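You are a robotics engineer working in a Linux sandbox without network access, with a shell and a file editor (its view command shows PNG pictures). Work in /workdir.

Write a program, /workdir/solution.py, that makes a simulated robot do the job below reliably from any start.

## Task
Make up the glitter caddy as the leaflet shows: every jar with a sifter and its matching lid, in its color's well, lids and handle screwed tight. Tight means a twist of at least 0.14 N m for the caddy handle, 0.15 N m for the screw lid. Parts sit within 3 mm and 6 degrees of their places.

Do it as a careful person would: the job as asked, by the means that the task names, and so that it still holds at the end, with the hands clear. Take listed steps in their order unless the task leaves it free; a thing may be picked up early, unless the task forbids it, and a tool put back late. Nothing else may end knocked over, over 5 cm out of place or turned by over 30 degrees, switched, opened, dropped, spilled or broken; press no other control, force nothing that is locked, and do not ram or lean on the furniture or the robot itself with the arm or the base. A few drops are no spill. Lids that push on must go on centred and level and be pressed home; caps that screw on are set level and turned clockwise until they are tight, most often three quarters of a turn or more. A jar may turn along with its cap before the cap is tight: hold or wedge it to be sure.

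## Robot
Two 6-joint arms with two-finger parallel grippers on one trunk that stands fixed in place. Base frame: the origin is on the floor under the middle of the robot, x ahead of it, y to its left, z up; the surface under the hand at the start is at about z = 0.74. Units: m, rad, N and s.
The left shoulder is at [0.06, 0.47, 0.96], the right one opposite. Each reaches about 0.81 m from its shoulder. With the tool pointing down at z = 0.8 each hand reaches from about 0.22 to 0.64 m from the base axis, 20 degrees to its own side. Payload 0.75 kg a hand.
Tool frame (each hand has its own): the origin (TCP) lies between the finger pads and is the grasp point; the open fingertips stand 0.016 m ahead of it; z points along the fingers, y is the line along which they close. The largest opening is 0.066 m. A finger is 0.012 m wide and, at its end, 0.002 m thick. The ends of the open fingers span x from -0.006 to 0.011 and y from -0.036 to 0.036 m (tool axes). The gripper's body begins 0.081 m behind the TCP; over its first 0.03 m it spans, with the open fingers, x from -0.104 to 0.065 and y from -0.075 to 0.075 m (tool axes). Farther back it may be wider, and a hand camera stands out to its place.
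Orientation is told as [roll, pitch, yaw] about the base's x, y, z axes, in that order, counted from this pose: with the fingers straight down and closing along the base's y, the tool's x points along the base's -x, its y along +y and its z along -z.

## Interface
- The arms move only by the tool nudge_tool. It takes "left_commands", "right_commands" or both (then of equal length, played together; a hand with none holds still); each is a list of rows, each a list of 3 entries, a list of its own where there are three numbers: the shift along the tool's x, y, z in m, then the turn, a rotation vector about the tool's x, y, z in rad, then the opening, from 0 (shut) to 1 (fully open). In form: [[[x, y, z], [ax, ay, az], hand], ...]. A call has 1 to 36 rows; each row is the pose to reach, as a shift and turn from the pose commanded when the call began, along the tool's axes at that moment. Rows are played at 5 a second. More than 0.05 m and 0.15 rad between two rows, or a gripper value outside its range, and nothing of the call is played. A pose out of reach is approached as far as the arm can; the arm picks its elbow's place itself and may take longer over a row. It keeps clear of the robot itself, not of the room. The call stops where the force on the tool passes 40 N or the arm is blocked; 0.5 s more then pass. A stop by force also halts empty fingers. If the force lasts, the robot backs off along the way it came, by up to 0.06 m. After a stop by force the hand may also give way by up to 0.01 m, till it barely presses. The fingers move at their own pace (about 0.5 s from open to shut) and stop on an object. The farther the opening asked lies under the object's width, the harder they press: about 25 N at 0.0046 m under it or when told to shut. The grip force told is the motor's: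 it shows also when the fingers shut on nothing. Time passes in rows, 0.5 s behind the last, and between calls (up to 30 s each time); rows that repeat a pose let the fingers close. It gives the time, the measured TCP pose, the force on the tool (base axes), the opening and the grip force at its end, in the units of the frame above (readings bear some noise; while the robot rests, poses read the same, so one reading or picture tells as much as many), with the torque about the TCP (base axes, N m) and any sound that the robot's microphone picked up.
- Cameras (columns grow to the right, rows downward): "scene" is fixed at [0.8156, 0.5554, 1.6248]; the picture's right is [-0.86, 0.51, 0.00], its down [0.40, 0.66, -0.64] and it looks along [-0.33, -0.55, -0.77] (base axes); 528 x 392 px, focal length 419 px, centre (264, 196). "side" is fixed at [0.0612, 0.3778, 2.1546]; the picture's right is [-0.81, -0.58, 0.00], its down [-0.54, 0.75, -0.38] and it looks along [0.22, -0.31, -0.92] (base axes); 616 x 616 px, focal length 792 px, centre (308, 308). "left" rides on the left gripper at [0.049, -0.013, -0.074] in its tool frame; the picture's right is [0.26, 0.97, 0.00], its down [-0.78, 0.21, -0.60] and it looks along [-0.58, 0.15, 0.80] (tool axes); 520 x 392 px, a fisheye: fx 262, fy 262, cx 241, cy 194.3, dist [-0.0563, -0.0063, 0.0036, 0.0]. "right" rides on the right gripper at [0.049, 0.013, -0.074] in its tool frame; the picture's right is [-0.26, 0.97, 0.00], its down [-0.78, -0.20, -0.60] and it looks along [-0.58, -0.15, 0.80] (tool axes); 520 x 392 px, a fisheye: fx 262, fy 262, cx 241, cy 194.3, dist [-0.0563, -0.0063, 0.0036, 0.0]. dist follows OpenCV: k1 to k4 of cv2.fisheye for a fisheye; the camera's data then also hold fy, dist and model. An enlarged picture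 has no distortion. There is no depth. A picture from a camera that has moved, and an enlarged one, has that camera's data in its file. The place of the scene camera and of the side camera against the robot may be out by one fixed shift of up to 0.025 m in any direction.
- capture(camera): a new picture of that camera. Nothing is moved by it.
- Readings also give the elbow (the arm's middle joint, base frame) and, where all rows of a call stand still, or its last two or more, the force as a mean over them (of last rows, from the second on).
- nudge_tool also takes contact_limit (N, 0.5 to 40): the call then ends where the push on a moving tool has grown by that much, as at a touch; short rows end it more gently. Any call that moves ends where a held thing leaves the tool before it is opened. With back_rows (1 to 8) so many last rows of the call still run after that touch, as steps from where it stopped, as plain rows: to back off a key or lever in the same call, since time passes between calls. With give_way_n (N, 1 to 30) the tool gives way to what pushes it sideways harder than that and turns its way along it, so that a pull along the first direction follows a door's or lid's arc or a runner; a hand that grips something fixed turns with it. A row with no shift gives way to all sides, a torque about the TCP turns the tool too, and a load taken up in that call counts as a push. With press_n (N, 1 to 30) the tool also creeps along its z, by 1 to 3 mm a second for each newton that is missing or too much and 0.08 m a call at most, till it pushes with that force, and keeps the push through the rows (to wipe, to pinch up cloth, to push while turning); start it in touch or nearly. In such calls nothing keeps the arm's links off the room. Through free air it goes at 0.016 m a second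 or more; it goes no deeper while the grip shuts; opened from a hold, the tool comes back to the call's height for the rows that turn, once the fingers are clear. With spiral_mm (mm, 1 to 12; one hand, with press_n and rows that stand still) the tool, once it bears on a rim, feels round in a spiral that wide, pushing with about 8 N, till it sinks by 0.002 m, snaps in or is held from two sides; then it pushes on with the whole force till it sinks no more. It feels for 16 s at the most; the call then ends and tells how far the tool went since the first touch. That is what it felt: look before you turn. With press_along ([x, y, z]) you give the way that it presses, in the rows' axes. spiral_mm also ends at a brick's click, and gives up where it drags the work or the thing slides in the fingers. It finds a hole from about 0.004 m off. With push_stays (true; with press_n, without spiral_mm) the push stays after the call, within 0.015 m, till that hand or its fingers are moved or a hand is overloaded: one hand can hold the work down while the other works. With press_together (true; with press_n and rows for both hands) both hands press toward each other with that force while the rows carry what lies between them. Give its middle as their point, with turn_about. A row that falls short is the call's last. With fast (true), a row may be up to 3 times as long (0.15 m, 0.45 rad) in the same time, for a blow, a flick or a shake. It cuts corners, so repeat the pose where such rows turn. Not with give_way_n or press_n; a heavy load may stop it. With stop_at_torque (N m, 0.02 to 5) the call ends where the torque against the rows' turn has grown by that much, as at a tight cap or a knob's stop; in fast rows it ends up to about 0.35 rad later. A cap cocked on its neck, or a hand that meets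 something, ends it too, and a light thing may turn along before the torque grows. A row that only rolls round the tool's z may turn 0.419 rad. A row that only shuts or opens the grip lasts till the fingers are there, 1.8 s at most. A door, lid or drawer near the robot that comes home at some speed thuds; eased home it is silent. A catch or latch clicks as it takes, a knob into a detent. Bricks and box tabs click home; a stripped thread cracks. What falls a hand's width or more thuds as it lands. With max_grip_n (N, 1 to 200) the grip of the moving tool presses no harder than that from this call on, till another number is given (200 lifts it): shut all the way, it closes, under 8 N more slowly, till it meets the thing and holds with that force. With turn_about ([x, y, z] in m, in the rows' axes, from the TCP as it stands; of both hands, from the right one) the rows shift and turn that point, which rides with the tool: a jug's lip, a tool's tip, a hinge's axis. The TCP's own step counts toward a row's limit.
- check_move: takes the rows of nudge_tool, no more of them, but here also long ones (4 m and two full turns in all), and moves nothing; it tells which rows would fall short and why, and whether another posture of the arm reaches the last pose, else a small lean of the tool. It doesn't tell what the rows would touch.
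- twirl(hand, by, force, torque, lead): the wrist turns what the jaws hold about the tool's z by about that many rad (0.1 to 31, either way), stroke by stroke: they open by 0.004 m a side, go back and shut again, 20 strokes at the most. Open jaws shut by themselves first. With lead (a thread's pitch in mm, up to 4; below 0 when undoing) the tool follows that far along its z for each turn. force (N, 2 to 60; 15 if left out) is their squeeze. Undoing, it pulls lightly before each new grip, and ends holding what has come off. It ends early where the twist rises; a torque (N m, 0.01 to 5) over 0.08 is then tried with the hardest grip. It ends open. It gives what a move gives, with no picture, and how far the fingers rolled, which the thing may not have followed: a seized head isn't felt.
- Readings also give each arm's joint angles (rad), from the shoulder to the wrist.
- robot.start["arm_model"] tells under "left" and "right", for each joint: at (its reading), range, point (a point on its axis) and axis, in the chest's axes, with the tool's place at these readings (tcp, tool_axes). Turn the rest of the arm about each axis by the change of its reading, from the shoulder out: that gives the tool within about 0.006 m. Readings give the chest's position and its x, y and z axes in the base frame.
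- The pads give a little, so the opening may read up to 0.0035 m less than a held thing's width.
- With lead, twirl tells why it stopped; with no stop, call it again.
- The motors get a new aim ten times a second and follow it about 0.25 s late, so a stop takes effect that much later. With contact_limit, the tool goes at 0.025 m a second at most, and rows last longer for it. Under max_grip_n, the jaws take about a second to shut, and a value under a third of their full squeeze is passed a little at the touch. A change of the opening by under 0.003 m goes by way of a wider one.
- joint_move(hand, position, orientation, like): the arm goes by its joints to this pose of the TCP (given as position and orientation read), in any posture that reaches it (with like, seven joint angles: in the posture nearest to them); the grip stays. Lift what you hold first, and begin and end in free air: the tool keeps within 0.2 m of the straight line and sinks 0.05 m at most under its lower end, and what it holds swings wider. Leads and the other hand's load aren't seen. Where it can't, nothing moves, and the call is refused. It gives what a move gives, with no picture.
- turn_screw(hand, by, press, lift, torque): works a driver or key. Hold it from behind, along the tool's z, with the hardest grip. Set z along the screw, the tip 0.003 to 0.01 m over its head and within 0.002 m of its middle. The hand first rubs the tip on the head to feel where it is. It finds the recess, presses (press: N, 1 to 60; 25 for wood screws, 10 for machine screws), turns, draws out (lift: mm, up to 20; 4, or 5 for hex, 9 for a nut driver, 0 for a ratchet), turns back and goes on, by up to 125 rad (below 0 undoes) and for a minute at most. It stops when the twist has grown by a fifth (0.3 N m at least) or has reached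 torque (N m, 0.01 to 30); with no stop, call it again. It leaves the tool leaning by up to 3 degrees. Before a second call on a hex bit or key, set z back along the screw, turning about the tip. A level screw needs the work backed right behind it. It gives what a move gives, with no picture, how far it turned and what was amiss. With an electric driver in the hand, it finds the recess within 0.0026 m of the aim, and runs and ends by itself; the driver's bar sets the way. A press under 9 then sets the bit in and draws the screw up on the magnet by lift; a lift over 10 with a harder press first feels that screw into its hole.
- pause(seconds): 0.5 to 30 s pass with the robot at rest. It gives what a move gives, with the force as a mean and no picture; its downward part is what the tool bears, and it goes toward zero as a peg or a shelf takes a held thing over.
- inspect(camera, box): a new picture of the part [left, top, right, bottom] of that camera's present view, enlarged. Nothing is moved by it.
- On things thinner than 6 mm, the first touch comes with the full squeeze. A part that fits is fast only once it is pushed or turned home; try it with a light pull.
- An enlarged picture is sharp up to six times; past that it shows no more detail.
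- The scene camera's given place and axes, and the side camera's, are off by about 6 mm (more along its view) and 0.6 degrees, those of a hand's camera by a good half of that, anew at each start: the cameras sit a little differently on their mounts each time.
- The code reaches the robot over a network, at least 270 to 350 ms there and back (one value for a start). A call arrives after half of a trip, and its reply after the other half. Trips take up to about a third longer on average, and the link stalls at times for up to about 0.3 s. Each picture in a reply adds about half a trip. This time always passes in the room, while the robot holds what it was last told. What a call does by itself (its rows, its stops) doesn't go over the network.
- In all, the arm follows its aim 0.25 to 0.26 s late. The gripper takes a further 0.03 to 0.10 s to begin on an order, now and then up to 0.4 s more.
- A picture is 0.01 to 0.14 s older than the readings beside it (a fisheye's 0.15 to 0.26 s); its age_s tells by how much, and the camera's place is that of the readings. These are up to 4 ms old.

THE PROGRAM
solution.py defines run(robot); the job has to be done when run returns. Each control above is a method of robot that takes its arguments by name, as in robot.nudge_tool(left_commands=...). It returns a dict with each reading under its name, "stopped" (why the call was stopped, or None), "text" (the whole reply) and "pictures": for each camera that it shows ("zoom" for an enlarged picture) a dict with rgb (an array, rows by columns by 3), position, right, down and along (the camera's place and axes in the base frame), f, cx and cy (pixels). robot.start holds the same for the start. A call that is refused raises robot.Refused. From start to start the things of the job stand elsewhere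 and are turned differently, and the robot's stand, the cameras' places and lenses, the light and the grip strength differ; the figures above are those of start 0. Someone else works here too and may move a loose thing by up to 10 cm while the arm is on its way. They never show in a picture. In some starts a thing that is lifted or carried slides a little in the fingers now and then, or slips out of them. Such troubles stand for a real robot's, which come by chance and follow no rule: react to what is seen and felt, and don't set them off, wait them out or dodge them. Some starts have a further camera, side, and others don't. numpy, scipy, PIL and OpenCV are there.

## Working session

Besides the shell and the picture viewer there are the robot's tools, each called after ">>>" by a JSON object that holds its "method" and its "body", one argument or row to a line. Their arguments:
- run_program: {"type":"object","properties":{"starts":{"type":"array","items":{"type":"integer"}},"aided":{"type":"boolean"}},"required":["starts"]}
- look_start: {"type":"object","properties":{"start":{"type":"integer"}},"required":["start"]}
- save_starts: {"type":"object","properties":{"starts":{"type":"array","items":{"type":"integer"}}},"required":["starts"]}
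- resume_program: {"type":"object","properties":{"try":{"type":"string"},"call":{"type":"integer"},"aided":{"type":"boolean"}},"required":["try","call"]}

Start 0 reads:
time_s: 0.0
left_position: [0.2842, 0.0502, 1.0563]
left_orientation: [0.016, 0.009, -0.003]
left_wrist_force: [0.2, 0.3, 0.8]
left_ft_torque: [0.02, -0.03, -0.01]
left_finger_gap: 0.066
left_finger_force: 0.0
left_joint angles: [1.08, 0.449, 0.0, 0.949, 0.0, 1.761, 1.075]
left_elbow: [0.1469, 0.3081, 1.204]
right_position: [0.4233, -0.354, 1.0274]
right_orientation: [-0.005, 0.014, 0.0]
right_wrist_force: [0.3, -1.4, -0.5]
right_ft_torque: [0.06, -0.02, -0.01]
right_finger_gap: 0.066
right_finger_force: 0.1
right_joint angles: [0.309, 0.087, 0.0, 1.573, -0.002, 1.497, 0.309]
right_elbow: [0.1413, -0.4441, 1.2538]
chest position: [-0.0001, 0.0001, 0.9598]
chest axes: [[1.0, 0.0, 0.0], [0.0, 1.0, 0.0], [0.0, 0.0, 1.0]]
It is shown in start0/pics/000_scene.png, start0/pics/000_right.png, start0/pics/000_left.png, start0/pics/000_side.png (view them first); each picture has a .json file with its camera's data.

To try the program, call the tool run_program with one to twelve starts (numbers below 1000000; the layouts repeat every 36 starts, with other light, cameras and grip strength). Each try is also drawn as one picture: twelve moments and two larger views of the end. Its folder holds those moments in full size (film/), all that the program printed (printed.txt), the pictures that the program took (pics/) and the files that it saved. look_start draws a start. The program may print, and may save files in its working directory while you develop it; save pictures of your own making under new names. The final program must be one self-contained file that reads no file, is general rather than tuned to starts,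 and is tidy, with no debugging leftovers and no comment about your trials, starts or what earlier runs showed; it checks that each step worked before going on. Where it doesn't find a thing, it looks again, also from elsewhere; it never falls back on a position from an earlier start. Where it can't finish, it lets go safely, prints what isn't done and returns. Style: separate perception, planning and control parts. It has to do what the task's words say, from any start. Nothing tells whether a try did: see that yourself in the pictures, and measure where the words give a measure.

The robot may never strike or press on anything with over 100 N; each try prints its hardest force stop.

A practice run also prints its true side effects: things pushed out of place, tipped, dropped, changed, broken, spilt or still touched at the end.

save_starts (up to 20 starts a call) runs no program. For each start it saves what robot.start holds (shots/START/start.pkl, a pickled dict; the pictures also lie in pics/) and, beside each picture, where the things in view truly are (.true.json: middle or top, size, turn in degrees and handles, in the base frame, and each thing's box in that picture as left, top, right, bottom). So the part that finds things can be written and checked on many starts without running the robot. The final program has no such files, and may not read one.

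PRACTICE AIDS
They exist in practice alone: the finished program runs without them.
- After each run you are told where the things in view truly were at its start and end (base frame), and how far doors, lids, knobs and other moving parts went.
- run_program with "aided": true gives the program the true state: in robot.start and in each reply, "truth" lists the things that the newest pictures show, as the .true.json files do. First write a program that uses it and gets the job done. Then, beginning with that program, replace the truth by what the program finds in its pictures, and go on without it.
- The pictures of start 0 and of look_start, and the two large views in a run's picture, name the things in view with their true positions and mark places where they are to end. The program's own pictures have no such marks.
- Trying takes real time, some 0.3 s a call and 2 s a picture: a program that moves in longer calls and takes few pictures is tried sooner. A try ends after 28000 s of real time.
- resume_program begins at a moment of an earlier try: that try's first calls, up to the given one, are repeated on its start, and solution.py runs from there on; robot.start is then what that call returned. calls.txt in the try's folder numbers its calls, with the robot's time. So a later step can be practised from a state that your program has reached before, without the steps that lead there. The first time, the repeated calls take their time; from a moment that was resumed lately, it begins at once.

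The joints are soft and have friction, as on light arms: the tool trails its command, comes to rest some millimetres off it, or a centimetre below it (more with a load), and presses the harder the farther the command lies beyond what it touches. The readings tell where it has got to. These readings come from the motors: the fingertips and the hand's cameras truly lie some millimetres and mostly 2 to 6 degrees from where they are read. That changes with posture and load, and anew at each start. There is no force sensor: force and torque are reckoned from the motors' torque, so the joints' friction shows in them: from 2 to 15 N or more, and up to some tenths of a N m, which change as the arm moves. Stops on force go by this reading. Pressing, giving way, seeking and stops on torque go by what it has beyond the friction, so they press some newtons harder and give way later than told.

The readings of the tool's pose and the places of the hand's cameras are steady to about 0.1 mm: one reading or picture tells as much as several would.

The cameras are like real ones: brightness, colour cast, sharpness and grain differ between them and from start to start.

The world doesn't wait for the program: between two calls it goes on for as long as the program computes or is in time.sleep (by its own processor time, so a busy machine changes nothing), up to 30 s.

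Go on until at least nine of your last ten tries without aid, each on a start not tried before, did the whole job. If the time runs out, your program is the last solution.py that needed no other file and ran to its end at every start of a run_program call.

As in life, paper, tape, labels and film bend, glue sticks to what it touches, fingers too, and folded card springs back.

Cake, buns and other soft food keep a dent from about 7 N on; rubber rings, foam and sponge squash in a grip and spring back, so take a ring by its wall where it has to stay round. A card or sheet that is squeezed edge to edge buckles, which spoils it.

```bash
cd /workdir; ls -laR . | head -50; cat start0/pics/*.json; nproc; free -g; python3 -c "import cv2,scipy,numpy;print(cv2.__version__,scipy.__version__,numpy.__version__)"; python3 --version
```

```text
.:
total 16
drwxr-xr-x  4 agent agent 4096 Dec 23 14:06 .
drwxr-xr-x 22 root  root  4096 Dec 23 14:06 ..
drwxr-xr-x  2 agent agent 4096 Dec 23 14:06 pics
drwxr-xr-x  3 agent agent 4096 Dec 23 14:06 start0

./pics:
total 8
drwxr-xr-x 2 agent agent 4096 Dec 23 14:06 .
drwxr-xr-x 4 agent agent 4096 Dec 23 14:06 ..

./start0:
total 12
drwxr-xr-x 3 agent agent 4096 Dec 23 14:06 .
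drwxr-xr-x 4 agent agent 4096 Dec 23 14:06 ..
drwxr-xr-x 2 agent agent 4096 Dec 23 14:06 pics

./start0/pics:
total 1572
drwxr-xr-x 2 agent agent   4096 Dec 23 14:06 .
drwxr-xr-x 3 agent agent   4096 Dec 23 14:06 ..
-rw-r--r-- 1 agent agent    272 Jan  1  1970 000_left.json
-rw-r--r-- 1 agent agent 319189 Jan  1  1970 000_left.png
-rw-r--r-- 1 agent agent    272 Jan  1  1970 000_right.json
-rw-r--r-- 1 agent agent 273922 Jan  1  1970 000_right.png
-rw-r--r-- 1 agent agent    197 Jan  1  1970 000_scene.json
-rw-r--r-- 1 agent agent 345696 Jan  1  1970 000_scene.png
-rw-r--r-- 1 agent agent    198 Jan  1  1970 000_side.json
-rw-r--r-- 1 agent agent 641347 Jan  1  1970 000_side.png
{"position": [0.2358, 0.0349, 1.1301], "right": [-0.2499, 0.9682, 0.0167], "down": [0.7816, 0.1915, 0.5937], "along": [0.5716, 0.1613, -0.8046], "f": 262.0, "cx": 241.0, "cy": 194.3, "fy": 262.0, "dist": [-0.0563, -0.0063, 0.0036, 0.0], "model": "fisheye", "age_s": 0.229}{"position": [0.3764, -0.3412, 1.1022], "right": [0.2571, 0.9664, -0.0089], "down": [0.7832, -0.203, 0.5877], "along": [0.5662, -0.158, -0.809], "f": 262.0, "cx": 241.0, "cy": 194.3, "fy": 262.0, "dist": [-0.0563, -0.0063, 0.0036, 0.0], "model": "fisheye", "age_s": 0.191}{"position": [0.8156, 0.5554, 1.6248], "right": [-0.8578, 0.514, 0.0], "down": [0.3966, 0.6618, -0.6363], "along": [-0.3271, -0.5458, -0.7715], "f": 419.1, "cx": 264.0, "cy": 196.0, "age_s": 0.064}{"position": [0.0612, 0.3778, 2.1546], "right": [-0.815, -0.5795, 0.0], "down": [-0.5351, 0.7525, -0.3839], "along": [0.2225, -0.3129, -0.9234], "f": 792.3, "cx": 308.0, "cy": 308.0, "age_s": 0.092}2
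               total        used        free      shared  buff/cache   available
Mem:               3           0           3           0           0           3
Swap:              0           0           0
4.12.0 1.16.1 2.3.5
Python 3.13.15
```

View /workdir/start0/pics/000_scene.png

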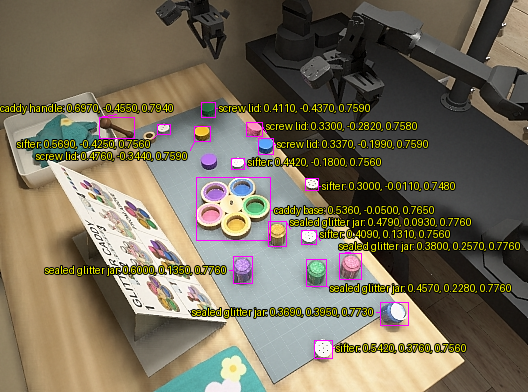

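View /workdir/start0/pics/000_side.png

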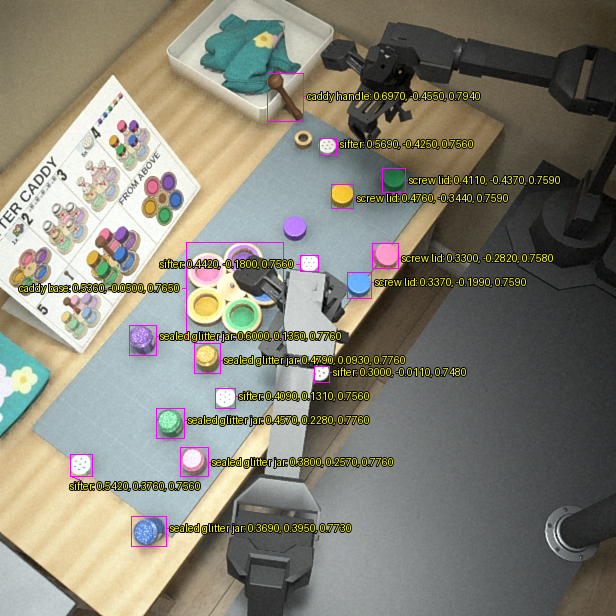

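View /workdir/start0/pics/000_left.png

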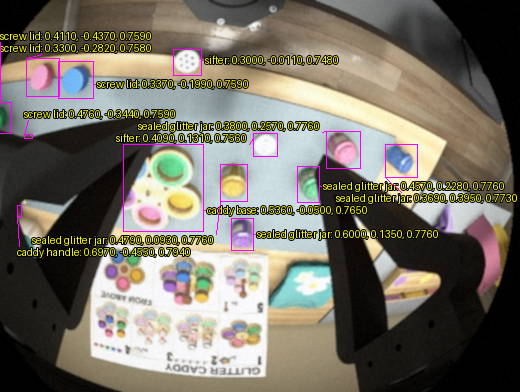

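View /workdir/start0/pics/000_right.png

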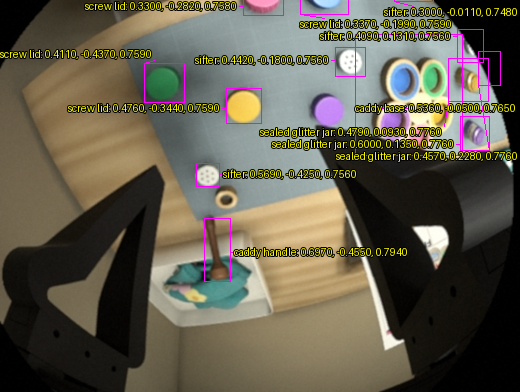

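>>> {"method": "save_starts", "body": {
  "starts": [0,1,2,3,4,5,6,7,8,9,10,11,12,13,14,15,16,17,18,19]
}}

```text
shots/0: start.pkl, pics/000_scene.true.json, pics/000_right.true.json, pics/000_left.true.json, pics/000_side.true.json
shots/1: start.pkl, pics/000_scene.true.json, pics/000_right.true.json, pics/000_left.true.json, pics/000_side.true.json
shots/2: start.pkl, pics/000_scene.true.json, pics/000_right.true.json, pics/000_left.true.json, pics/000_side.true.json
shots/3: start.pkl, pics/000_scene.true.json, pics/000_right.true.json, pics/000_left.true.json, pics/000_side.true.json
shots/4: start.pkl, pics/000_scene.true.json, pics/000_right.true.json, pics/000_left.true.json, pics/000_side.true.json
shots/5: start.pkl, pics/000_scene.true.json, pics/000_right.true.json, pics/000_left.true.json, pics/000_side.true.json
shots/6: start.pkl, pics/000_scene.true.json, pics/000_right.true.json, pics/000_left.true.json, pics/000_side.true.json
shots/7: start.pkl, pics/000_scene.true.json, pics/000_right.true.json, pics/000_left.true.json, pics/000_side.true.json
shots/8: start.pkl, pics/000_scene.true.json, pics/000_right.true.json, pics/000_left.true.json, pics/000_side.true.json
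shots/9: start.pkl, pics/000_scene.true.json, pics/000_right.true.json, pics/000_left.true.json, pics/000_side.true.json
shots/10: start.pkl, pics/000_scene.true.json, pics/000_right.true.json, pics/000_left.true.json, pics/000_side.true.json
shots/11: start.pkl, pics/000_scene.true.json, pics/000_right.true.json, pics/000_left.true.json, pics/000_side.true.json
shots/12: start.pkl, pics/000_scene.true.json, pics/000_right.true.json, pics/000_left.true.json, pics/000_side.true.json
shots/13: start.pkl, pics/000_scene.true.json, pics/000_right.true.json, pics/000_left.true.json, pics/000_side.true.json
shots/14: start.pkl, pics/000_scene.true.json, pics/000_right.true.json, pics/000_left.true.json, pics/000_side.true.json
shots/15: start.pkl, pics/000_scene.true.json, pics/000_right.true.json, pics/000_left.true.json, pics/000_side.true.json
shots/16: start.pkl, pics/000_scene.true.json, pics/000_right.true.json, pics/000_left.true.json, pics/000_side.true.json
shots/17: start.pkl, pics/000_scene.true.json, pics/000_right.true.json, pics/000_left.true.json, pics/000_side.true.json
shots/18: start.pkl, pics/000_scene.true.json, pics/000_right.true.json, pics/000_left.true.json, pics/000_side.true.json
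shots/19: start.pkl, pics/000_scene.true.json, pics/000_right.true.json, pics/000_left.true.json, pics/000_side.true.json
```

>>> {"method": "save_starts", "body": {
  "starts": [20,21,22,23,24,25,26,27,28,29,30,31,32,33,34,35]
}}

```text
shots/20: start.pkl, pics/000_scene.true.json, pics/000_right.true.json, pics/000_left.true.json, pics/000_side.true.json
shots/21: start.pkl, pics/000_scene.true.json, pics/000_right.true.json, pics/000_left.true.json, pics/000_side.true.json
shots/22: start.pkl, pics/000_scene.true.json, pics/000_right.true.json, pics/000_left.true.json, pics/000_side.true.json
shots/23: start.pkl, pics/000_scene.true.json, pics/000_right.true.json, pics/000_left.true.json, pics/000_side.true.json
shots/24: start.pkl, pics/000_scene.true.json, pics/000_right.true.json, pics/000_left.true.json, pics/000_side.true.json
shots/25: start.pkl, pics/000_scene.true.json, pics/000_right.true.json, pics/000_left.true.json, pics/000_side.true.json
shots/26: start.pkl, pics/000_scene.true.json, pics/000_right.true.json, pics/000_left.true.json, pics/000_side.true.json
shots/27: start.pkl, pics/000_scene.true.json, pics/000_right.true.json, pics/000_left.true.json, pics/000_side.true.json
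shots/28: start.pkl, pics/000_scene.true.json, pics/000_right.true.json, pics/000_left.true.json, pics/000_side.true.json
shots/29: start.pkl, pics/000_scene.true.json, pics/000_right.true.json, pics/000_left.true.json, pics/000_side.true.json
shots/30: start.pkl, pics/000_scene.true.json, pics/000_right.true.json, pics/000_left.true.json, pics/000_side.true.json
shots/31: start.pkl, pics/000_scene.true.json, pics/000_right.true.json, pics/000_left.true.json, pics/000_side.true.json
shots/32: start.pkl, pics/000_scene.true.json, pics/000_right.true.json, pics/000_left.true.json, pics/000_side.true.json
shots/33: start.pkl, pics/000_scene.true.json, pics/000_right.true.json, pics/000_left.true.json, pics/000_side.true.json
shots/34: start.pkl, pics/000_scene.true.json, pics/000_right.true.json, pics/000_left.true.json, pics/000_side.true.json
shots/35: start.pkl, pics/000_scene.true.json, pics/000_right.true.json, pics/000_left.true.json, pics/000_side.true.json
```

```bash
cd /workdir; ls shots/0 shots/0/pics; cat shots/0/pics/000_side.true.json; echo; python3 -c "
import pickle,numpy as np
d=pickle.load(open('shots/0/start.pkl','rb'))
for k,v in d.items():
    if k=='pictures':
        for c,p in v.items(): print(c,{a:(b if a!='rgb' else (b.shape,b.dtype)) for a,b in p.items()})
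    else: print(k,repr(v))
"
```

```text
shots/0:
pics
start.pkl

shots/0/pics:
000_left.json
000_left.png
000_left.true.json
000_right.json
000_right.png
000_right.true.json
000_scene.json
000_scene.png
000_scene.true.json
000_side.json
000_side.png
000_side.true.json
{"time_s": 0.0, "things": [{"name": "caddy base", "centre": [0.536, -0.05, 0.765], "size": [0.194, 0.188, 0.034], "yaw": -90.0, "tilt": 0, "foot_top_z": [0.748, 0.782], "box": [186, 242, 283, 338]}, {"name": "sifter", "centre": [0.542, 0.376, 0.756], "size": [0.036, 0.036, 0.016], "yaw": -60.0, "tilt": 0, "foot_top_z": [0.748, 0.763], "box": [70, 454, 92, 476]}, {"name": "sealed glitter jar", "centre": [0.38, 0.257, 0.776], "size": [0.044, 0.044, 0.056], "yaw": -104.0, "tilt": 0, "foot_top_z": [0.748, 0.804], "box": [180, 447, 208, 476]}, {"name": "sifter", "centre": [0.409, 0.131, 0.756], "size": [0.036, 0.036, 0.016], "yaw": 63.0, "tilt": 0, "foot_top_z": [0.748, 0.763], "box": [215, 388, 235, 408]}, {"name": "sealed glitter jar", "centre": [0.479, 0.093, 0.776], "size": [0.044, 0.044, 0.056], "yaw": 16.0, "tilt": 0, "foot_top_z": [0.748, 0.804], "box": [194, 343, 220, 373]}, {"name": "sifter", "centre": [0.3, -0.011, 0.748], "size": [0.036, 0.036, 0.016], "yaw": -166.0, "tilt": 0, "foot_top_z": [0.74, 0.755], "box": [314, 366, 329, 382]}, {"name": "sealed glitter jar", "centre": [0.457, 0.228, 0.776], "size": [0.044, 0.044, 0.056], "yaw": -31.0, "tilt": 0, "foot_top_z": [0.748, 0.804], "box": [156, 408, 184, 438]}, {"name": "sifter", "centre": [0.442, -0.18, 0.756], "size": [0.036, 0.036, 0.016], "yaw": 96.0, "tilt": 0, "foot_top_z": [0.748, 0.763], "box": [300, 255, 318, 271]}, {"name": "sealed glitter jar", "centre": [0.369, 0.395, 0.773], "size": [0.044, 0.044, 0.056], "yaw": -144.0, "tilt": 17, "foot_top_z":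 [0.737, 0.809], "box": [131, 516, 166, 546]}, {"name": "sifter", "centre": [0.569, -0.425, 0.756], "size": [0.036, 0.036, 0.016], "yaw": 164.0, "tilt": 0, "foot_top_z": [0.748, 0.763], "box": [319, 138, 336, 155]}, {"name": "sealed glitter jar", "centre": [0.6, 0.135, 0.776], "size": [0.044, 0.044, 0.056], "yaw": -2.0, "tilt": 0, "foot_top_z": [0.748, 0.804], "box": [129, 325, 156, 355]}, {"name": "caddy handle", "centre": [0.697, -0.455, 0.794], "size": [0.034, 0.034, 0.112], "yaw": 138.0, "tilt": 38, "foot_top_z": [0.735, 0.853], "box": [267, 73, 303, 121]}, {"name": "screw lid", "centre": [0.33, -0.282, 0.758], "size": [0.046, 0.046, 0.022], "yaw": -80.0, "tilt": 20, "foot_top_z": [0.739, 0.778], "box": [372, 243, 398, 268]}, {"name": "screw lid", "centre": [0.476, -0.344, 0.759], "size": [0.046, 0.046, 0.022], "yaw": -43.0, "tilt": 0, "foot_top_z": [0.748, 0.77], "box": [331, 184, 353, 208]}, {"name": "screw lid", "centre": [0.411, -0.437, 0.759], "size": [0.046, 0.046, 0.022], "yaw": -151.0, "tilt": 0, "foot_top_z": [0.748, 0.77], "box": [382, 168, 405, 192]}, {"name": "screw lid", "centre": [0.337, -0.199, 0.759], "size": [0.046, 0.046, 0.022], "yaw": 49.0, "tilt": 0, "foot_top_z": [0.748, 0.77], "box": [347, 272, 371, 298]}]}
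stopped None
text 'time_s: 0.0\nleft_position: [0.2842, 0.0502, 1.0563]\nleft_orientation: [0.016, 0.009, -0.003]\nleft_wrist_force: [0.2, 0.3, 0.8]\nleft_ft_torque: [0.02, -0.03, -0.01]\nleft_finger_gap: 0.066\nleft_finger_force: 0.0\nleft_joint angles: [1.08, 0.449, 0.0, 0.949, 0.0, 1.761, 1.075]\nleft_elbow: [0.1469, 0.3081, 1.204]\nright_position: [0.4233, -0.354, 1.0274]\nright_orientation: [-0.005, 0.014, 0.0]\nright_wrist_force: [0.3, -1.4, -0.5]\nright_ft_torque: [0.06, -0.02, -0.01]\nright_finger_gap: 0.066\nright_finger_force: 0.1\nright_joint angles: [0.309, 0.087, 0.0, 1.573, -0.002, 1.497, 0.309]\nright_elbow: [0.1413, -0.4441, 1.2538]\nchest position: [-0.0001, 0.0001, 0.9598]\nchest axes: [[1.0, 0.0, 0.0], [0.0, 1.0, 0.0], [0.0, 0.0, 1.0]]'
time_s 0.0
left_position [0.2842, 0.0502, 1.0563]
left_orientation [0.016, 0.009, -0.003]
left_wrist_force [0.2, 0.3, 0.8]
left_ft_torque [0.02, -0.03, -0.01]
left_finger_gap 0.066
left_finger_force 0.0
left_joint angles [1.08, 0.449, 0.0, 0.949, 0.0, 1.761, 1.075]
left_elbow [0.1469, 0.3081, 1.204]
right_position [0.4233, -0.354, 1.0274]
right_orientation [-0.005, 0.014, 0.0]
right_wrist_force [0.3, -1.4, -0.5]
right_ft_torque [0.06, -0.02, -0.01]
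right_finger_gap 0.066
right_finger_force 0.1
right_joint angles [0.309, 0.087, 0.0, 1.573, -0.002, 1.497, 0.309]
right_elbow [0.1413, -0.4441, 1.2538]
chest position [-0.0001, 0.0001, 0.9598]
chest axes [[1.0, 0.0, 0.0], [0.0, 1.0, 0.0], [0.0, 0.0, 1.0]]
scene {'position': array([0.8156, 0.5554, 1.6248]), 'right': array([-0.8578,  0.514 ,  0.    ]), 'down': array([ 0.3966,  0.6618, -0.6363]), 'along': array([-0.3271, -0.5458, -0.7715]), 'f': 419.1, 'cx': 264.0, 'cy': 196.0, 'age_s': 0.064, 'rgb': ((392, 528, 3), dtype('uint8'))}
right {'position': array([ 0.3764, -0.3412,  1.1022]), 'right': array([ 0.2571,  0.9664, -0.0089]), 'down': array([ 0.7832, -0.203 ,  0.5877]), 'along': array([ 0.5662, -0.158 , -0.809 ]), 'f': 262.0, 'cx': 241.0, 'cy': 194.3, 'fy': 262.0, 'dist': array([-0.0563, -0.0063,  0.0036,  0.    ]), 'model': 'fisheye', 'age_s': 0.191, 'rgb': ((392, 520, 3), dtype('uint8'))}
left {'position': array([0.2358, 0.0349, 1.1301]), 'right': array([-0.2499,  0.9682,  0.0167]), 'down': array([0.7816, 0.1915, 0.5937]), 'along': array([ 0.5716,  0.1613, -0.8046]), 'f': 262.0, 'cx': 241.0, 'cy': 194.3, 'fy': 262.0, 'dist': array([-0.0563, -0.0063,  0.0036,  0.    ]), 'model': 'fisheye', 'age_s': 0.229, 'rgb': ((392, 520, 3), dtype('uint8'))}
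side {'position': array([0.0612, 0.3778, 2.1546]), 'right': array([-0.815 , -0.5795,  0.    ]), 'down': array([-0.5351,  0.7525, -0.3839]), 'along': array([ 0.2225, -0.3129, -0.9234]), 'f': 792.3, 'cx': 308.0, 'cy': 308.0, 'age_s': 0.092, 'rgb': ((616, 616, 3), dtype('uint8'))}
arm_model {'left': {'at': [1.08018, 0.44925, 0.0, 0.94876, 0.0007, 1.76139, 1.0753], 'range': [[-3.05433, 3.05433], [-1.81514, 1.22173], [0.0, 0.0], [0.03491, 3.10669], [-3.05433, 3.05433], [-1.8326, 2.19911], [-3.05433, 3.05433]], 'point': [[0.06, 0.47, -0.048], [0.06, 0.47, 0.0], [0.06, 0.47, 0.0], [0.1466, 0.3078, 0.2444], [0.2395, 0.134, 0.2788], [0.2859, 0.0471, 0.296], [0.2849, 0.0487, 0.1913]], 'axis': [[0.0, 0.0, -1.0], [0.8821, 0.4711, 0.0], [0.0, 0.0, 0.0], [0.8821, 0.4711, 0.0], [-0.4641, 0.8689, -0.172], [0.8821, 0.471, -0.0007], [0.009, -0.0153, 0.9998]], 'slides': [False, False, False, False, False, False, False], 'tcp': [0.2842, 0.0502, 0.0963], 'tool_axes': [[-1.0, 0.0043, 0.0082], [0.0044, 0.9999, 0.0153], [-0.0082, 0.0153, -0.9999]]}, 'right': {'at': [0.30962, 0.08727, 0.0, 1.57254, -0.00105, 1.49697, 0.30857], 'range': [[-3.05433, 3.05433], [-1.81514, 1.22173], [0.0, 0.0], [0.03491, 3.10669], [-3.05433, 3.05433], [-1.8326, 2.19911], [-3.05433, 3.05433]], 'point': [[0.06, -0.47, -0.0481], [0.06, -0.47, 0.0], [0.06, -0.47, 0.0], [0.1414, -0.444, 0.2937], [0.3311, -0.3833, 0.2759], [0.426, -0.3529, 0.267], [0.4245, -0.3535, 0.1623]], 'axis': [[0.0, 0.0, 1.0], [-0.3047, 0.9525, 0.0], [0.0, 0.0, 0.0], [-0.3047, 0.9525, 0.0], [0.9487, 0.3035, -0.0889], [-0.3048, 0.9524, -0.0011], [-0.0141, -0.0057, -0.9999]], 'slides': [False, False, False, False, False, False, False], 'tcp': [0.4233, -0.354, 0.0673], 'tool_axes': [[-0.9999, -0.0003, 0.0133], [-0.0004, 1.0, -0.0056], [-0.0133, -0.0057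, -0.9999]]}}
```

```bash
cd /workdir; mkdir -p tools view; cat > tools/lay.py <<'E'
import pickle,json,glob,numpy as np
for s in range(36):
    d=pickle.load(open(f'shots/{s}/start.pkl','rb'))
    T={}
    for f in glob.glob(f'shots/{s}/pics/*.true.json'):
        for t in json.load(open(f))['things']:
            T[(t['name'],tuple(t['centre']))]=t
    print('==',s,list(d['pictures']),d['left_position'],d['right_position'],d['chest position'],d['arm_model']['left']['point'][1], d['pictures']['scene']['position'],d['pictures']['scene']['f'],d['pictures']['scene']['rgb'].shape,d['pictures']['left']['f'],d['pictures']['left'].get('model'))
    for n in sorted(set(k[0] for k in T)):
        print('   ',n,[ (t['centre'],t['tilt']) if t['tilt'] else t['centre'] for k,t in T.items() if k[0]==n], set(tuple(t['size']) for k,t in T.items() if k[0]==n))
E
python3 tools/lay.py | head -120
```

```text
== 0 ['scene', 'right', 'left', 'side'] [0.2842, 0.0502, 1.0563] [0.4233, -0.354, 1.0274] [-0.0001, 0.0001, 0.9598] [0.06, 0.47, 0.0] [0.8156 0.5554 1.6248] 419.1 (392, 528, 3) 262.0 fisheye
    caddy base [[0.536, -0.05, 0.765]] {(0.194, 0.188, 0.034)}
    caddy handle [([0.697, -0.455, 0.794], 38)] {(0.034, 0.034, 0.112)}
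    screw lid [([0.33, -0.282, 0.758], 20), [0.476, -0.344, 0.759], [0.411, -0.437, 0.759], [0.337, -0.199, 0.759]] {(0.046, 0.046, 0.022)}
    sealed glitter jar [[0.38, 0.257, 0.776], [0.479, 0.093, 0.776], [0.457, 0.228, 0.776], ([0.369, 0.395, 0.773], 17), [0.6, 0.135, 0.776]] {(0.044, 0.044, 0.056)}
    sifter [[0.542, 0.376, 0.756], [0.409, 0.131, 0.756], [0.3, -0.011, 0.748], [0.442, -0.18, 0.756], [0.569, -0.425, 0.756]] {(0.036, 0.036, 0.016)}
== 1 ['scene', 'right', 'left', 'side'] [0.3505, 0.0295, 0.9623] [0.4068, -0.4221, 1.037] [0.0, 0.0, 0.9601] [0.06, 0.47, 0.0] [ 0.8113 -0.4518  1.714 ] 432.4 (392, 528, 3) 262.0 fisheye
    caddy base [[0.536, -0.05, 0.765]] {(0.194, 0.188, 0.034)}
    caddy handle [[0.469, -0.286, 0.804]] {(0.034, 0.034, 0.112)}
    screw lid [([0.558, -0.488, 0.757], 17), [0.408, -0.296, 0.759], [0.345, -0.253, 0.759], [0.541, -0.39, 0.759]] {(0.046, 0.046, 0.022)}
    sealed glitter jar [([0.532, 0.394, 0.773], 19), [0.38, -0.007, 0.776], [0.366, 0.202, 0.776], [0.486, 0.298, 0.776], [0.532, 0.154, 0.776]] {(0.044, 0.044, 0.056)}
    sifter [[0.634, 0.337, 0.756], [0.632, 0.104, 0.756], ([0.326, 0.093, 0.753], 24), [0.304, -0.168, 0.748], [0.367, -0.475, 0.756]] {(0.036, 0.036, 0.016)}
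== 2 ['scene', 'right', 'left', 'side'] [0.3402, 0.0939, 1.0341] [0.3726, -0.1876, 0.9965] [0.0, 0.0001, 0.96] [0.06, 0.47, 0.0] [0.3176 0.7353 1.495 ] 442.7 (392, 528, 3) 262.0 fisheye
    caddy base [[0.502, 0.011, 0.765]] {(0.194, 0.188, 0.034)}
    caddy handle [[0.585, -0.206, 0.804]] {(0.034, 0.034, 0.112)}
    screw lid [[0.304, -0.197, 0.759], [0.678, -0.254, 0.751], [0.457, -0.251, 0.759], ([0.516, -0.442, 0.756], 15)] {(0.046, 0.046, 0.022)}
    sealed glitter jar [[0.475, 0.305, 0.776], [0.328, 0.178, 0.776], [0.375, 0.429, 0.776], [0.549, 0.277, 0.776], [0.316, 0.291, 0.776]] {(0.044, 0.044, 0.056)}
    sifter [[0.58, 0.373, 0.756], [0.538, 0.194, 0.756], [0.341, 0.101, 0.756], ([0.275, -0.097, 0.752], 22), [0.478, -0.355, 0.756]] {(0.036, 0.036, 0.016)}
== 3 ['scene', 'right', 'left', 'side'] [0.283, 0.0572, 1.0462] [0.3097, -0.1705, 1.0699] [-0.0, -0.0001, 0.96] [0.06, 0.47, 0.0] [0.2754 0.8647 1.4303] 403.9 (392, 528, 3) 262.0 fisheye
    caddy base [[0.486, 0.0, 0.765]] {(0.194, 0.188, 0.034)}
    caddy handle [[0.596, -0.159, 0.804]] {(0.034, 0.034, 0.112)}
    screw lid [([0.605, -0.43, 0.756], 15), [0.423, -0.209, 0.759], [0.434, -0.41, 0.759], [0.474, -0.311, 0.759]] {(0.046, 0.046, 0.022)}
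    sealed glitter jar [[0.472, 0.137, 0.776], ([0.431, 0.48, 0.762], 90), [0.55, 0.161, 0.776], [0.542, 0.406, 0.776], ([0.629, 0.26, 0.773], 18)] {(0.044, 0.044, 0.056)}
    sifter [[0.557, 0.223, 0.756], [0.289, 0.196, 0.756], [0.314, 0.268, 0.756], [0.555, -0.267, 0.756], [0.289, -0.141, 0.756]] {(0.036, 0.036, 0.016)}
== 4 ['scene', 'right', 'left', 'side'] [0.3417, 0.0858, 1.0091] [0.403, -0.2479, 0.9857] [-0.0001, -0.0002, 0.9601] [0.06, 0.47, 0.0] [0.7951 0.913  1.7489] 538.5 (392, 528, 3) 262.0 fisheye
    caddy base [[0.503, -0.119, 0.765]] {(0.194, 0.188, 0.034)}
    caddy handle [([0.609, -0.586, 0.754], 86)] {(0.034, 0.034, 0.112)}
    screw lid [([0.633, -0.365, 0.755], 12), [0.478, -0.493, 0.759], [0.305, -0.389, 0.759], [0.495, -0.318, 0.759]] {(0.046, 0.046, 0.022)}
    sealed glitter jar [[0.358, 0.069, 0.776], [0.542, 0.305, 0.776], ([0.423, 0.383, 0.762], 90), [0.49, 0.066, 0.776], ([0.262, -0.122, 0.772], 12)] {(0.044, 0.044, 0.056)}
    sifter [([0.279, -0.008, 0.753], 28), ([0.275, 0.106, 0.752], 22), [0.468, 0.205, 0.756], [0.59, -0.299, 0.756], [0.316, -0.299, 0.756]] {(0.036, 0.036, 0.016)}
== 5 ['scene', 'right', 'left', 'side'] [0.3496, 0.0383, 0.9623] [0.4014, -0.2968, 1.0694] [-0.0001, -0.0001, 0.9599] [0.06, 0.47, 0.0] [0.7847 0.8531 1.6843] 538.5 (392, 528, 3) 262.0 fisheye
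    caddy base [[0.536, -0.05, 0.765]] {(0.194, 0.188, 0.034)}
    caddy handle [[0.473, -0.366, 0.804]] {(0.034, 0.034, 0.112)}
    screw lid [[0.754, -0.323, 0.751], [0.613, -0.232, 0.759], [0.4, -0.108, 0.759], ([0.614, -0.485, 0.758], 19)] {(0.046, 0.046, 0.022)}
    sealed glitter jar [[0.593, 0.277, 0.776], [0.347, 0.124, 0.776], [0.433, 0.289, 0.776], [0.419, 0.19, 0.776], [0.51, 0.124, 0.776]] {(0.044, 0.044, 0.056)}
    sifter [([0.328, 0.329, 0.753], 27), [0.389, -0.026, 0.756], ([0.329, -0.204, 0.753], 28), [0.529, -0.33, 0.756], [0.317, -0.301, 0.748]] {(0.036, 0.036, 0.016)}
== 6 ['scene', 'right', 'left', 'side'] [0.3479, 0.0539, 0.9956] [0.4082, -0.2768, 1.0393] [-0.0, 0.0001, 0.9601] [0.06, 0.47, 0.0] [0.7021 0.4123 1.7318] 375.6 (392, 528, 3) 262.0 fisheye
    caddy base [[0.516, -0.038, 0.765]] {(0.194, 0.188, 0.034)}
    caddy handle [[0.44, -0.472, 0.804]] {(0.034, 0.034, 0.112)}
    screw lid [[0.51, -0.55, 0.751], ([0.33, -0.236, 0.758], 19), [0.37, -0.168, 0.759], [0.498, -0.407, 0.759]] {(0.046, 0.046, 0.022)}
    sealed glitter jar [[0.536, 0.331, 0.776], [0.34, 0.15, 0.776], [0.46, 0.426, 0.768], ([0.314, 0.341, 0.772], 13), [0.569, 0.196, 0.776]] {(0.044, 0.044, 0.056)}
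    sifter [[0.385, 0.288, 0.756], ([0.319, 0.279, 0.749], 4), [0.493, -0.321, 0.756], [0.336, -0.335, 0.756], [0.496, -0.199, 0.756]] {(0.036, 0.036, 0.016)}
== 7 ['scene', 'right', 'left', 'side'] [0.3424, 0.0839, 0.9864] [0.3886, -0.2736, 1.0762] [-0.0, 0.0001, 0.9601] [0.06, 0.47, 0.0] [0.813  0.4525 1.6549] 381.0 (392, 528, 3) 262.0 fisheye
    caddy base [[0.536, -0.05, 0.765]] {(0.194, 0.188, 0.034)}
    caddy handle [[0.303, -0.276, 0.796]] {(0.034, 0.034, 0.112)}
    screw lid [[0.386, -0.321, 0.759], [0.422, -0.221, 0.759], [0.339, -0.416, 0.759], ([0.535, -0.489, 0.757], 17)] {(0.046, 0.046, 0.022)}
    sealed glitter jar [[0.486, 0.138, 0.776], [0.528, 0.443, 0.768], [0.341, 0.374, 0.776], [0.63, 0.227, 0.776], [0.35, 0.297, 0.776]] {(0.044, 0.044, 0.056)}
    sifter [[0.56, 0.242, 0.756], ([0.325, 0.12, 0.752], 22), [0.626, 0.097, 0.756], [0.466, -0.405, 0.756], ([0.681, -0.353, 0.749], 4)] {(0.036, 0.036, 0.016)}
== 8 ['scene', 'right', 'left', 'side'] [0.2882, 0.0046, 1.0333] [0.4407, -0.3883, 1.0696] [0.0001, 0.0001, 0.9601] [0.06, 0.47, 0.0] [0.3768 0.5766 1.7182] 360.9 (392, 528, 3) 262.0 fisheye
    caddy base [[0.486, -0.008, 0.765]] {(0.194, 0.188, 0.034)}
    caddy handle [[0.323, -0.373, 0.804]] {(0.034, 0.034, 0.112)}
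    screw lid [[0.401, -0.289, 0.759], ([0.34, -0.438, 0.757], 17), [0.47, -0.185, 0.759], [0.477, -0.409, 0.759]] {(0.046, 0.046, 0.022)}
    sealed glitter jar [[0.542, 0.329, 0.776], [0.387, 0.176, 0.776], [0.344, 0.258, 0.776], [0.456, 0.252, 0.776], [0.386, 0.378, 0.776]] {(0.044, 0.044, 0.056)}
    sifter [[0.457, 0.421, 0.756], [0.382, -0.169, 0.756], [0.306, 0.064, 0.756], [0.569, -0.267, 0.756], [0.307, -0.255, 0.756]] {(0.036, 0.036, 0.016)}
== 9 ['scene', 'right', 'left', 'side'] [0.3506, 0.0354, 1.0052] [0.3336, -0.2518, 1.0513] [0.0001, -0.0, 0.9602] [0.06, 0.47, 0.0] [0.6538 0.5441 1.638 ] 384.8 (392, 528, 3) 262.0 fisheye
    caddy base [[0.486, 0.0, 0.765]] {(0.194, 0.188, 0.034)}
    caddy handle [[0.607, -0.387, 0.804]] {(0.034, 0.034, 0.112)}
    screw lid [[0.431, -0.29, 0.759], [0.538, -0.411, 0.759], [0.324, -0.028, 0.759], ([0.625, -0.265, 0.757], 15)] {(0.046, 0.046, 0.022)}
    sealed glitter jar [[0.526, 0.35, 0.776], ([0.431, 0.446, 0.773], 16), [0.469, 0.256, 0.776], [0.333, 0.272, 0.776], [0.354, 0.402, 0.776]] {(0.044, 0.044, 0.056)}
    sifter [[0.421, 0.361, 0.756], ([0.269, -0.219, 0.749], 4), ([0.269, 0.196, 0.749], 4), [0.546, -0.289, 0.756], [0.385, -0.227, 0.756]] {(0.036, 0.036, 0.016)}
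== 10 ['scene', 'right', 'left', 'side'] [0.3372, 0.1027, 1.0359] [0.3638, -0.2038, 1.048] [-0.0, -0.0, 0.96] [0.06, 0.47, 0.0] [0.2417 0.7168 1.4002] 380.1 (392, 528, 3) 262.0 fisheye
    caddy base [[0.486, -0.05, 0.765]] {(0.194, 0.188, 0.034)}
    caddy handle [[0.402, -0.542, 0.796]] {(0.034, 0.034, 0.112)}
    screw lid [[0.486, -0.43, 0.759], [0.342, -0.381, 0.759], [0.415, -0.288, 0.759], [0.554, -0.298, 0.759]] {(0.046, 0.046, 0.022)}
    sealed glitter jar [[0.528, 0.281, 0.776], [0.287, 0.084, 0.776], ([0.268, 0.277, 0.772], 15), [0.431, 0.225, 0.776], [0.489, 0.126, 0.776]] {(0.044, 0.044, 0.056)}
    sifter [([0.28, 0.372, 0.754], 35), [0.349, 0.217, 0.756], [0.443, -0.192, 0.756], [0.3, -0.198, 0.756], [0.29, -0.042, 0.756]] {(0.036, 0.036, 0.016)}
== 11 ['scene', 'right', 'left', 'side'] [0.2768, 0.0821, 1.0871] [0.3556, -0.2955, 1.0392] [-0.0001, -0.0, 0.96] [0.06, 0.47, 0.0] [0.6051 0.6692 1.5492] 392.1 (392, 528, 3) 262.0 fisheye
    caddy base [[0.536, -0.05, 0.765]] {(0.194, 0.188, 0.034)}
    caddy handle [[0.611, -0.195, 0.804]] {(0.034, 0.034, 0.112)}
    screw lid [[0.368, -0.219, 0.759], [0.629, -0.474, 0.759], [0.501, -0.247, 0.759], ([0.319, -0.319, 0.756], 13)] {(0.046, 0.046, 0.022)}
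    sealed glitter jar [[0.617, 0.28, 0.776], [0.467, 0.119, 0.776], [0.367, 0.234, 0.776], [0.562, 0.379, 0.776], [0.607, 0.101, 0.776]] {(0.044, 0.044, 0.056)}
    sifter [([0.372, 0.388, 0.753], 25), [0.569, 0.175, 0.756], [0.34, -0.117, 0.756], ([0.327, 0.085, 0.753], 25), [0.391, -0.412, 0.756]] {(0.036, 0.036, 0.016)}
== 12 ['scene', 'right', 'left', 'side'] [0.3361, 0.105, 1.0021] [0.4368, -0.3135, 1.0365] [0.0001, 0.0, 0.9601] [0.06, 0.47, 0.0] [0.7165 0.6317 1.5121] 405.8 (392, 528, 3) 262.0 fisheye
    caddy base [[0.486, 0.0, 0.765]] {(0.194, 0.188, 0.034)}
    caddy handle [[0.483, -0.256, 0.804]] {(0.034, 0.034, 0.112)}
    screw lid [([0.623, -0.278, 0.757], 17), ([0.591, -0.451, 0.755], 11), [0.353, -0.198, 0.759], [0.58, -0.16, 0.759]] {(0.046, 0.046, 0.022)}
    sealed glitter jar [([0.632, 0.251, 0.772], 15), [0.399, 0.335, 0.776], ([0.272, 0.169, 0.773], 19), [0.291, 0.296, 0.776], [0.403, 0.17, 0.776]] {(0.044, 0.044, 0.056)}
    sifter [[0.467, 0.396, 0.756], [0.475, 0.279, 0.756], [0.29, -0.094, 0.756], ([0.276, -0.295, 0.753], 23), [0.517, -0.464, 0.748]] {(0.036, 0.036, 0.016)}
== 13 ['scene', 'right', 'left', 'side'] [0.3502, 0.0383, 1.0172] [0.3859, -0.3727, 0.989] [-0.0, -0.0, 0.9601] [0.06, 0.47, 0.0] [-0.0309  1.1201  2.1605] 538.5 (392, 528, 3) 262.0 fisheye
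    caddy base [[0.536, -0.05, 0.765]] {(0.194, 0.188, 0.034)}
    caddy handle [[0.654, -0.388, 0.804]] {(0.034, 0.034, 0.112)}
    screw lid [[0.371, -0.359, 0.759], [0.518, -0.403, 0.759], [0.566, -0.325, 0.759], [0.644, -0.47, 0.759]] {(0.046, 0.046, 0.022)}
    sealed glitter jar [[0.518, 0.376, 0.776], ([0.313, 0.284, 0.772], 13), ([0.393, 0.431, 0.762], 90), [0.491, 0.236, 0.776], [0.539, 0.134, 0.776]] {(0.044, 0.044, 0.056)}
    sifter [[0.634, 0.151, 0.756], ([0.326, -0.257, 0.753], 24), [0.365, 0.195, 0.756], [0.387, -0.094, 0.756], [0.446, -0.216, 0.756]] {(0.036, 0.036, 0.016)}
== 14 ['scene', 'right', 'left', 'side'] [0.325, 0.138, 1.0357] [0.3771, -0.1774, 1.0051] [0.0001, -0.0001, 0.9601] [0.06, 0.47, 0.0] [0.8878 0.3895 1.6575] 445.3 (392, 528, 3) 262.0 fisheye
    caddy base [[0.469, -0.003, 0.765]] {(0.194, 0.188, 0.034)}
    caddy handle [[0.404, -0.337, 0.804]] {(0.034, 0.034, 0.112)}
    screw lid [[0.405, -0.252, 0.759], [0.55, -0.263, 0.759], [0.627, -0.234, 0.759], [0.341, -0.158, 0.759]] {(0.046, 0.046, 0.022)}
    sealed glitter jar [[0.368, 0.411, 0.776], [0.352, 0.26, 0.776], [0.569, 0.378, 0.776], [0.489, 0.424, 0.776], [0.566, 0.248, 0.776]] {(0.044, 0.044, 0.056)}
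    sifter [[0.358, 0.14, 0.756], [0.37, 0.34, 0.756], [0.462, 0.177, 0.756], [0.524, -0.186, 0.756], [0.589, -0.471, 0.748]] {(0.036, 0.036, 0.016)}
== 15 ['scene', 'right', 'left', 'side'] [0.3484, 0.0512, 1.0254] [0.3279, -0.2594, 1.084] [-0.0, -0.0, 0.9601] [0.06, 0.47, 0.0] [0.7145 0.5775 1.5647] 408.5 (392, 528, 3) 262.0 fisheye
    caddy base [[0.536, -0.05, 0.765]] {(0.194, 0.188, 0.034)}
    caddy handle [[0.337, -0.403, 0.804]] {(0.034, 0.034, 0.112)}
    screw lid [[0.48, -0.404, 0.759], ([0.43, -0.485, 0.758], 19), [0.594, -0.348, 0.759], [0.505, -0.244, 0.759]] {(0.046, 0.046, 0.022)}
    sealed glitter jar [([0.314, 0.124, 0.772], 13), ([0.315, 0.208, 0.772], 13), [0.471, 0.357, 0.776], [0.526, 0.125, 0.776], [0.615, 0.315, 0.776]] {(0.044, 0.044, 0.056)}
    sifter [[0.442, 0.279, 0.756], ([0.325, -0.122, 0.752], 23), [0.366, 0.028, 0.756], [0.396, -0.329, 0.756], ([0.323, -0.265, 0.752], 20)] {(0.036, 0.036, 0.016)}
== 16 ['scene', 'right', 'left', 'side'] [0.3337, 0.1149, 0.9949] [0.3735, -0.1848, 1.003] [0.0, -0.0001, 0.9601] [0.06, 0.47, 0.0] [0.8674 0.2444 1.6524] 421.2 (392, 528, 3) 262.0 fisheye
    caddy base [[0.546, -0.064, 0.765]] {(0.194, 0.188, 0.034)}
    caddy handle [[0.444, -0.36, 0.804]] {(0.034, 0.034, 0.112)}
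    screw lid [[0.547, -0.318, 0.759], [0.508, -0.384, 0.759], [0.391, -0.029, 0.759], ([0.319, -0.324, 0.756], 13)] {(0.046, 0.046, 0.022)}
    sealed glitter jar [([0.312, 0.205, 0.772], 12), [0.341, 0.378, 0.776], [0.598, 0.317, 0.776], [0.519, 0.204, 0.776], ([0.312, -0.007, 0.772], 12)] {(0.044, 0.044, 0.056)}
    sifter [[0.446, 0.147, 0.756], [0.614, 0.234, 0.756], [0.448, -0.304, 0.756], [0.36, -0.18, 0.756], ([0.318, -0.251, 0.749], 4)] {(0.036, 0.036, 0.016)}
== 17 ['scene', 'right', 'left', 'side'] [0.2663, 0.1126, 1.0638] [0.4112, -0.2224, 1.0035] [0.0002, 0.0001, 0.96] [0.06, 0.47, 0.0] [0.1912 0.7424 1.4545] 422.1 (392, 528, 3) 262.0 fisheye
    caddy base [[0.536, -0.05, 0.765]] {(0.194, 0.188, 0.034)}
    caddy handle [[0.528, -0.515, 0.796]] {(0.034, 0.034, 0.112)}
    screw lid [[0.383, -0.094, 0.759], [0.359, -0.38, 0.759], [0.478, -0.2, 0.759], [0.601, -0.245, 0.759]] {(0.046, 0.046, 0.022)}
    sealed glitter jar [[0.627, 0.275, 0.776], [0.615, 0.344, 0.776], ([0.316, 0.284, 0.772], 14), [0.459, 0.464, 0.768], [0.519, 0.185, 0.776]] {(0.044, 0.044, 0.056)}
    sifter [[0.464, 0.335, 0.756], [0.455, 0.203, 0.756], [0.357, -0.202, 0.756], ([0.329, 0.109, 0.753], 29), [0.428, -0.334, 0.756]] {(0.036, 0.036, 0.016)}
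== 18 ['scene', 'right', 'left', 'side'] [0.3486, 0.0467, 0.9635] [0.4044, -0.3177, 1.0738] [-0.0, -0.0, 0.9601] [0.06, 0.47, 0.0] [0.4806 0.731  1.3894] 401.5 (392, 528, 3) 262.0 fisheye
    caddy base [[0.506, -0.061, 0.765]] {(0.194, 0.188, 0.034)}
    caddy handle [[0.601, -0.38, 0.804]] {(0.034, 0.034, 0.112)}
    screw lid [[0.451, -0.387, 0.759], [0.723, -0.308, 0.751], [0.352, -0.437, 0.759], [0.583, -0.219, 0.759]] {(0.046, 0.046, 0.022)}
    sealed glitter jar [[0.306, 0.316, 0.776], [0.559, 0.259, 0.776], [0.448, 0.378, 0.776], [0.401, 0.286, 0.776], [0.303, -0.054, 0.776]] {(0.044, 0.044, 0.056)}
    sifter [[0.324, 0.15, 0.756], [0.396, 0.096, 0.756], [0.32, -0.231, 0.756], [0.297, -0.177, 0.756], [0.548, -0.463, 0.756]] {(0.036, 0.036, 0.016)}
== 19 ['scene', 'right', 'left', 'side'] [0.3507, 0.0224, 0.9631] [0.3431, -0.2385, 1.0596] [-0.0, 0.0, 0.9599] [0.06, 0.47, 0.0] [ 0.8644 -0.5852  1.5461] 395.6 (392, 528, 3) 262.0 fisheye
    caddy base [[0.525, -0.138, 0.765]] {(0.194, 0.188, 0.034)}
    caddy handle [[0.462, -0.505, 0.804]] {(0.034, 0.034, 0.112)}
    screw lid [[0.389, -0.483, 0.759], [0.557, -0.504, 0.759], [0.359, -0.067, 0.759], [0.634, -0.344, 0.759]] {(0.046, 0.046, 0.022)}
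    sealed glitter jar [[0.366, 0.324, 0.776], [0.365, 0.208, 0.776], [0.526, 0.318, 0.776], [0.462, 0.108, 0.776], [0.587, 0.23, 0.776]] {(0.044, 0.044, 0.056)}
    sifter [[0.604, 0.143, 0.756], [0.302, 0.12, 0.748], [0.375, 0.006, 0.756], [0.519, 0.018, 0.756], [0.314, -0.274, 0.748]] {(0.036, 0.036, 0.016)}Traceback (most recent call last):
  File "/workdir/tools/lay.py", line 10, in <module>
    print('   ',n,[ (t['centre'],t['tilt']) if t['tilt'] else t['centre'] for k,t in T.items() if k[0]==n], set(tuple(t['size']) for k,t in T.items() if k[0]==n))
    ~~~~~^^^^^^^^^^^^^^^^^^^^^^^^^^^^^^^^^^^^^^^^^^^^^^^^^^^^^^^^^^^^^^^^^^^^^^^^^^^^^^^^^^^^^^^^^^^^^^^^^^^^^^^^^^^^^^^^^^^^^^^^^^^^^^^^^^^^^^^^^^^^^^^^^^^^^^^^^
BrokenPipeError: [Errno 32] Broken pipe
```

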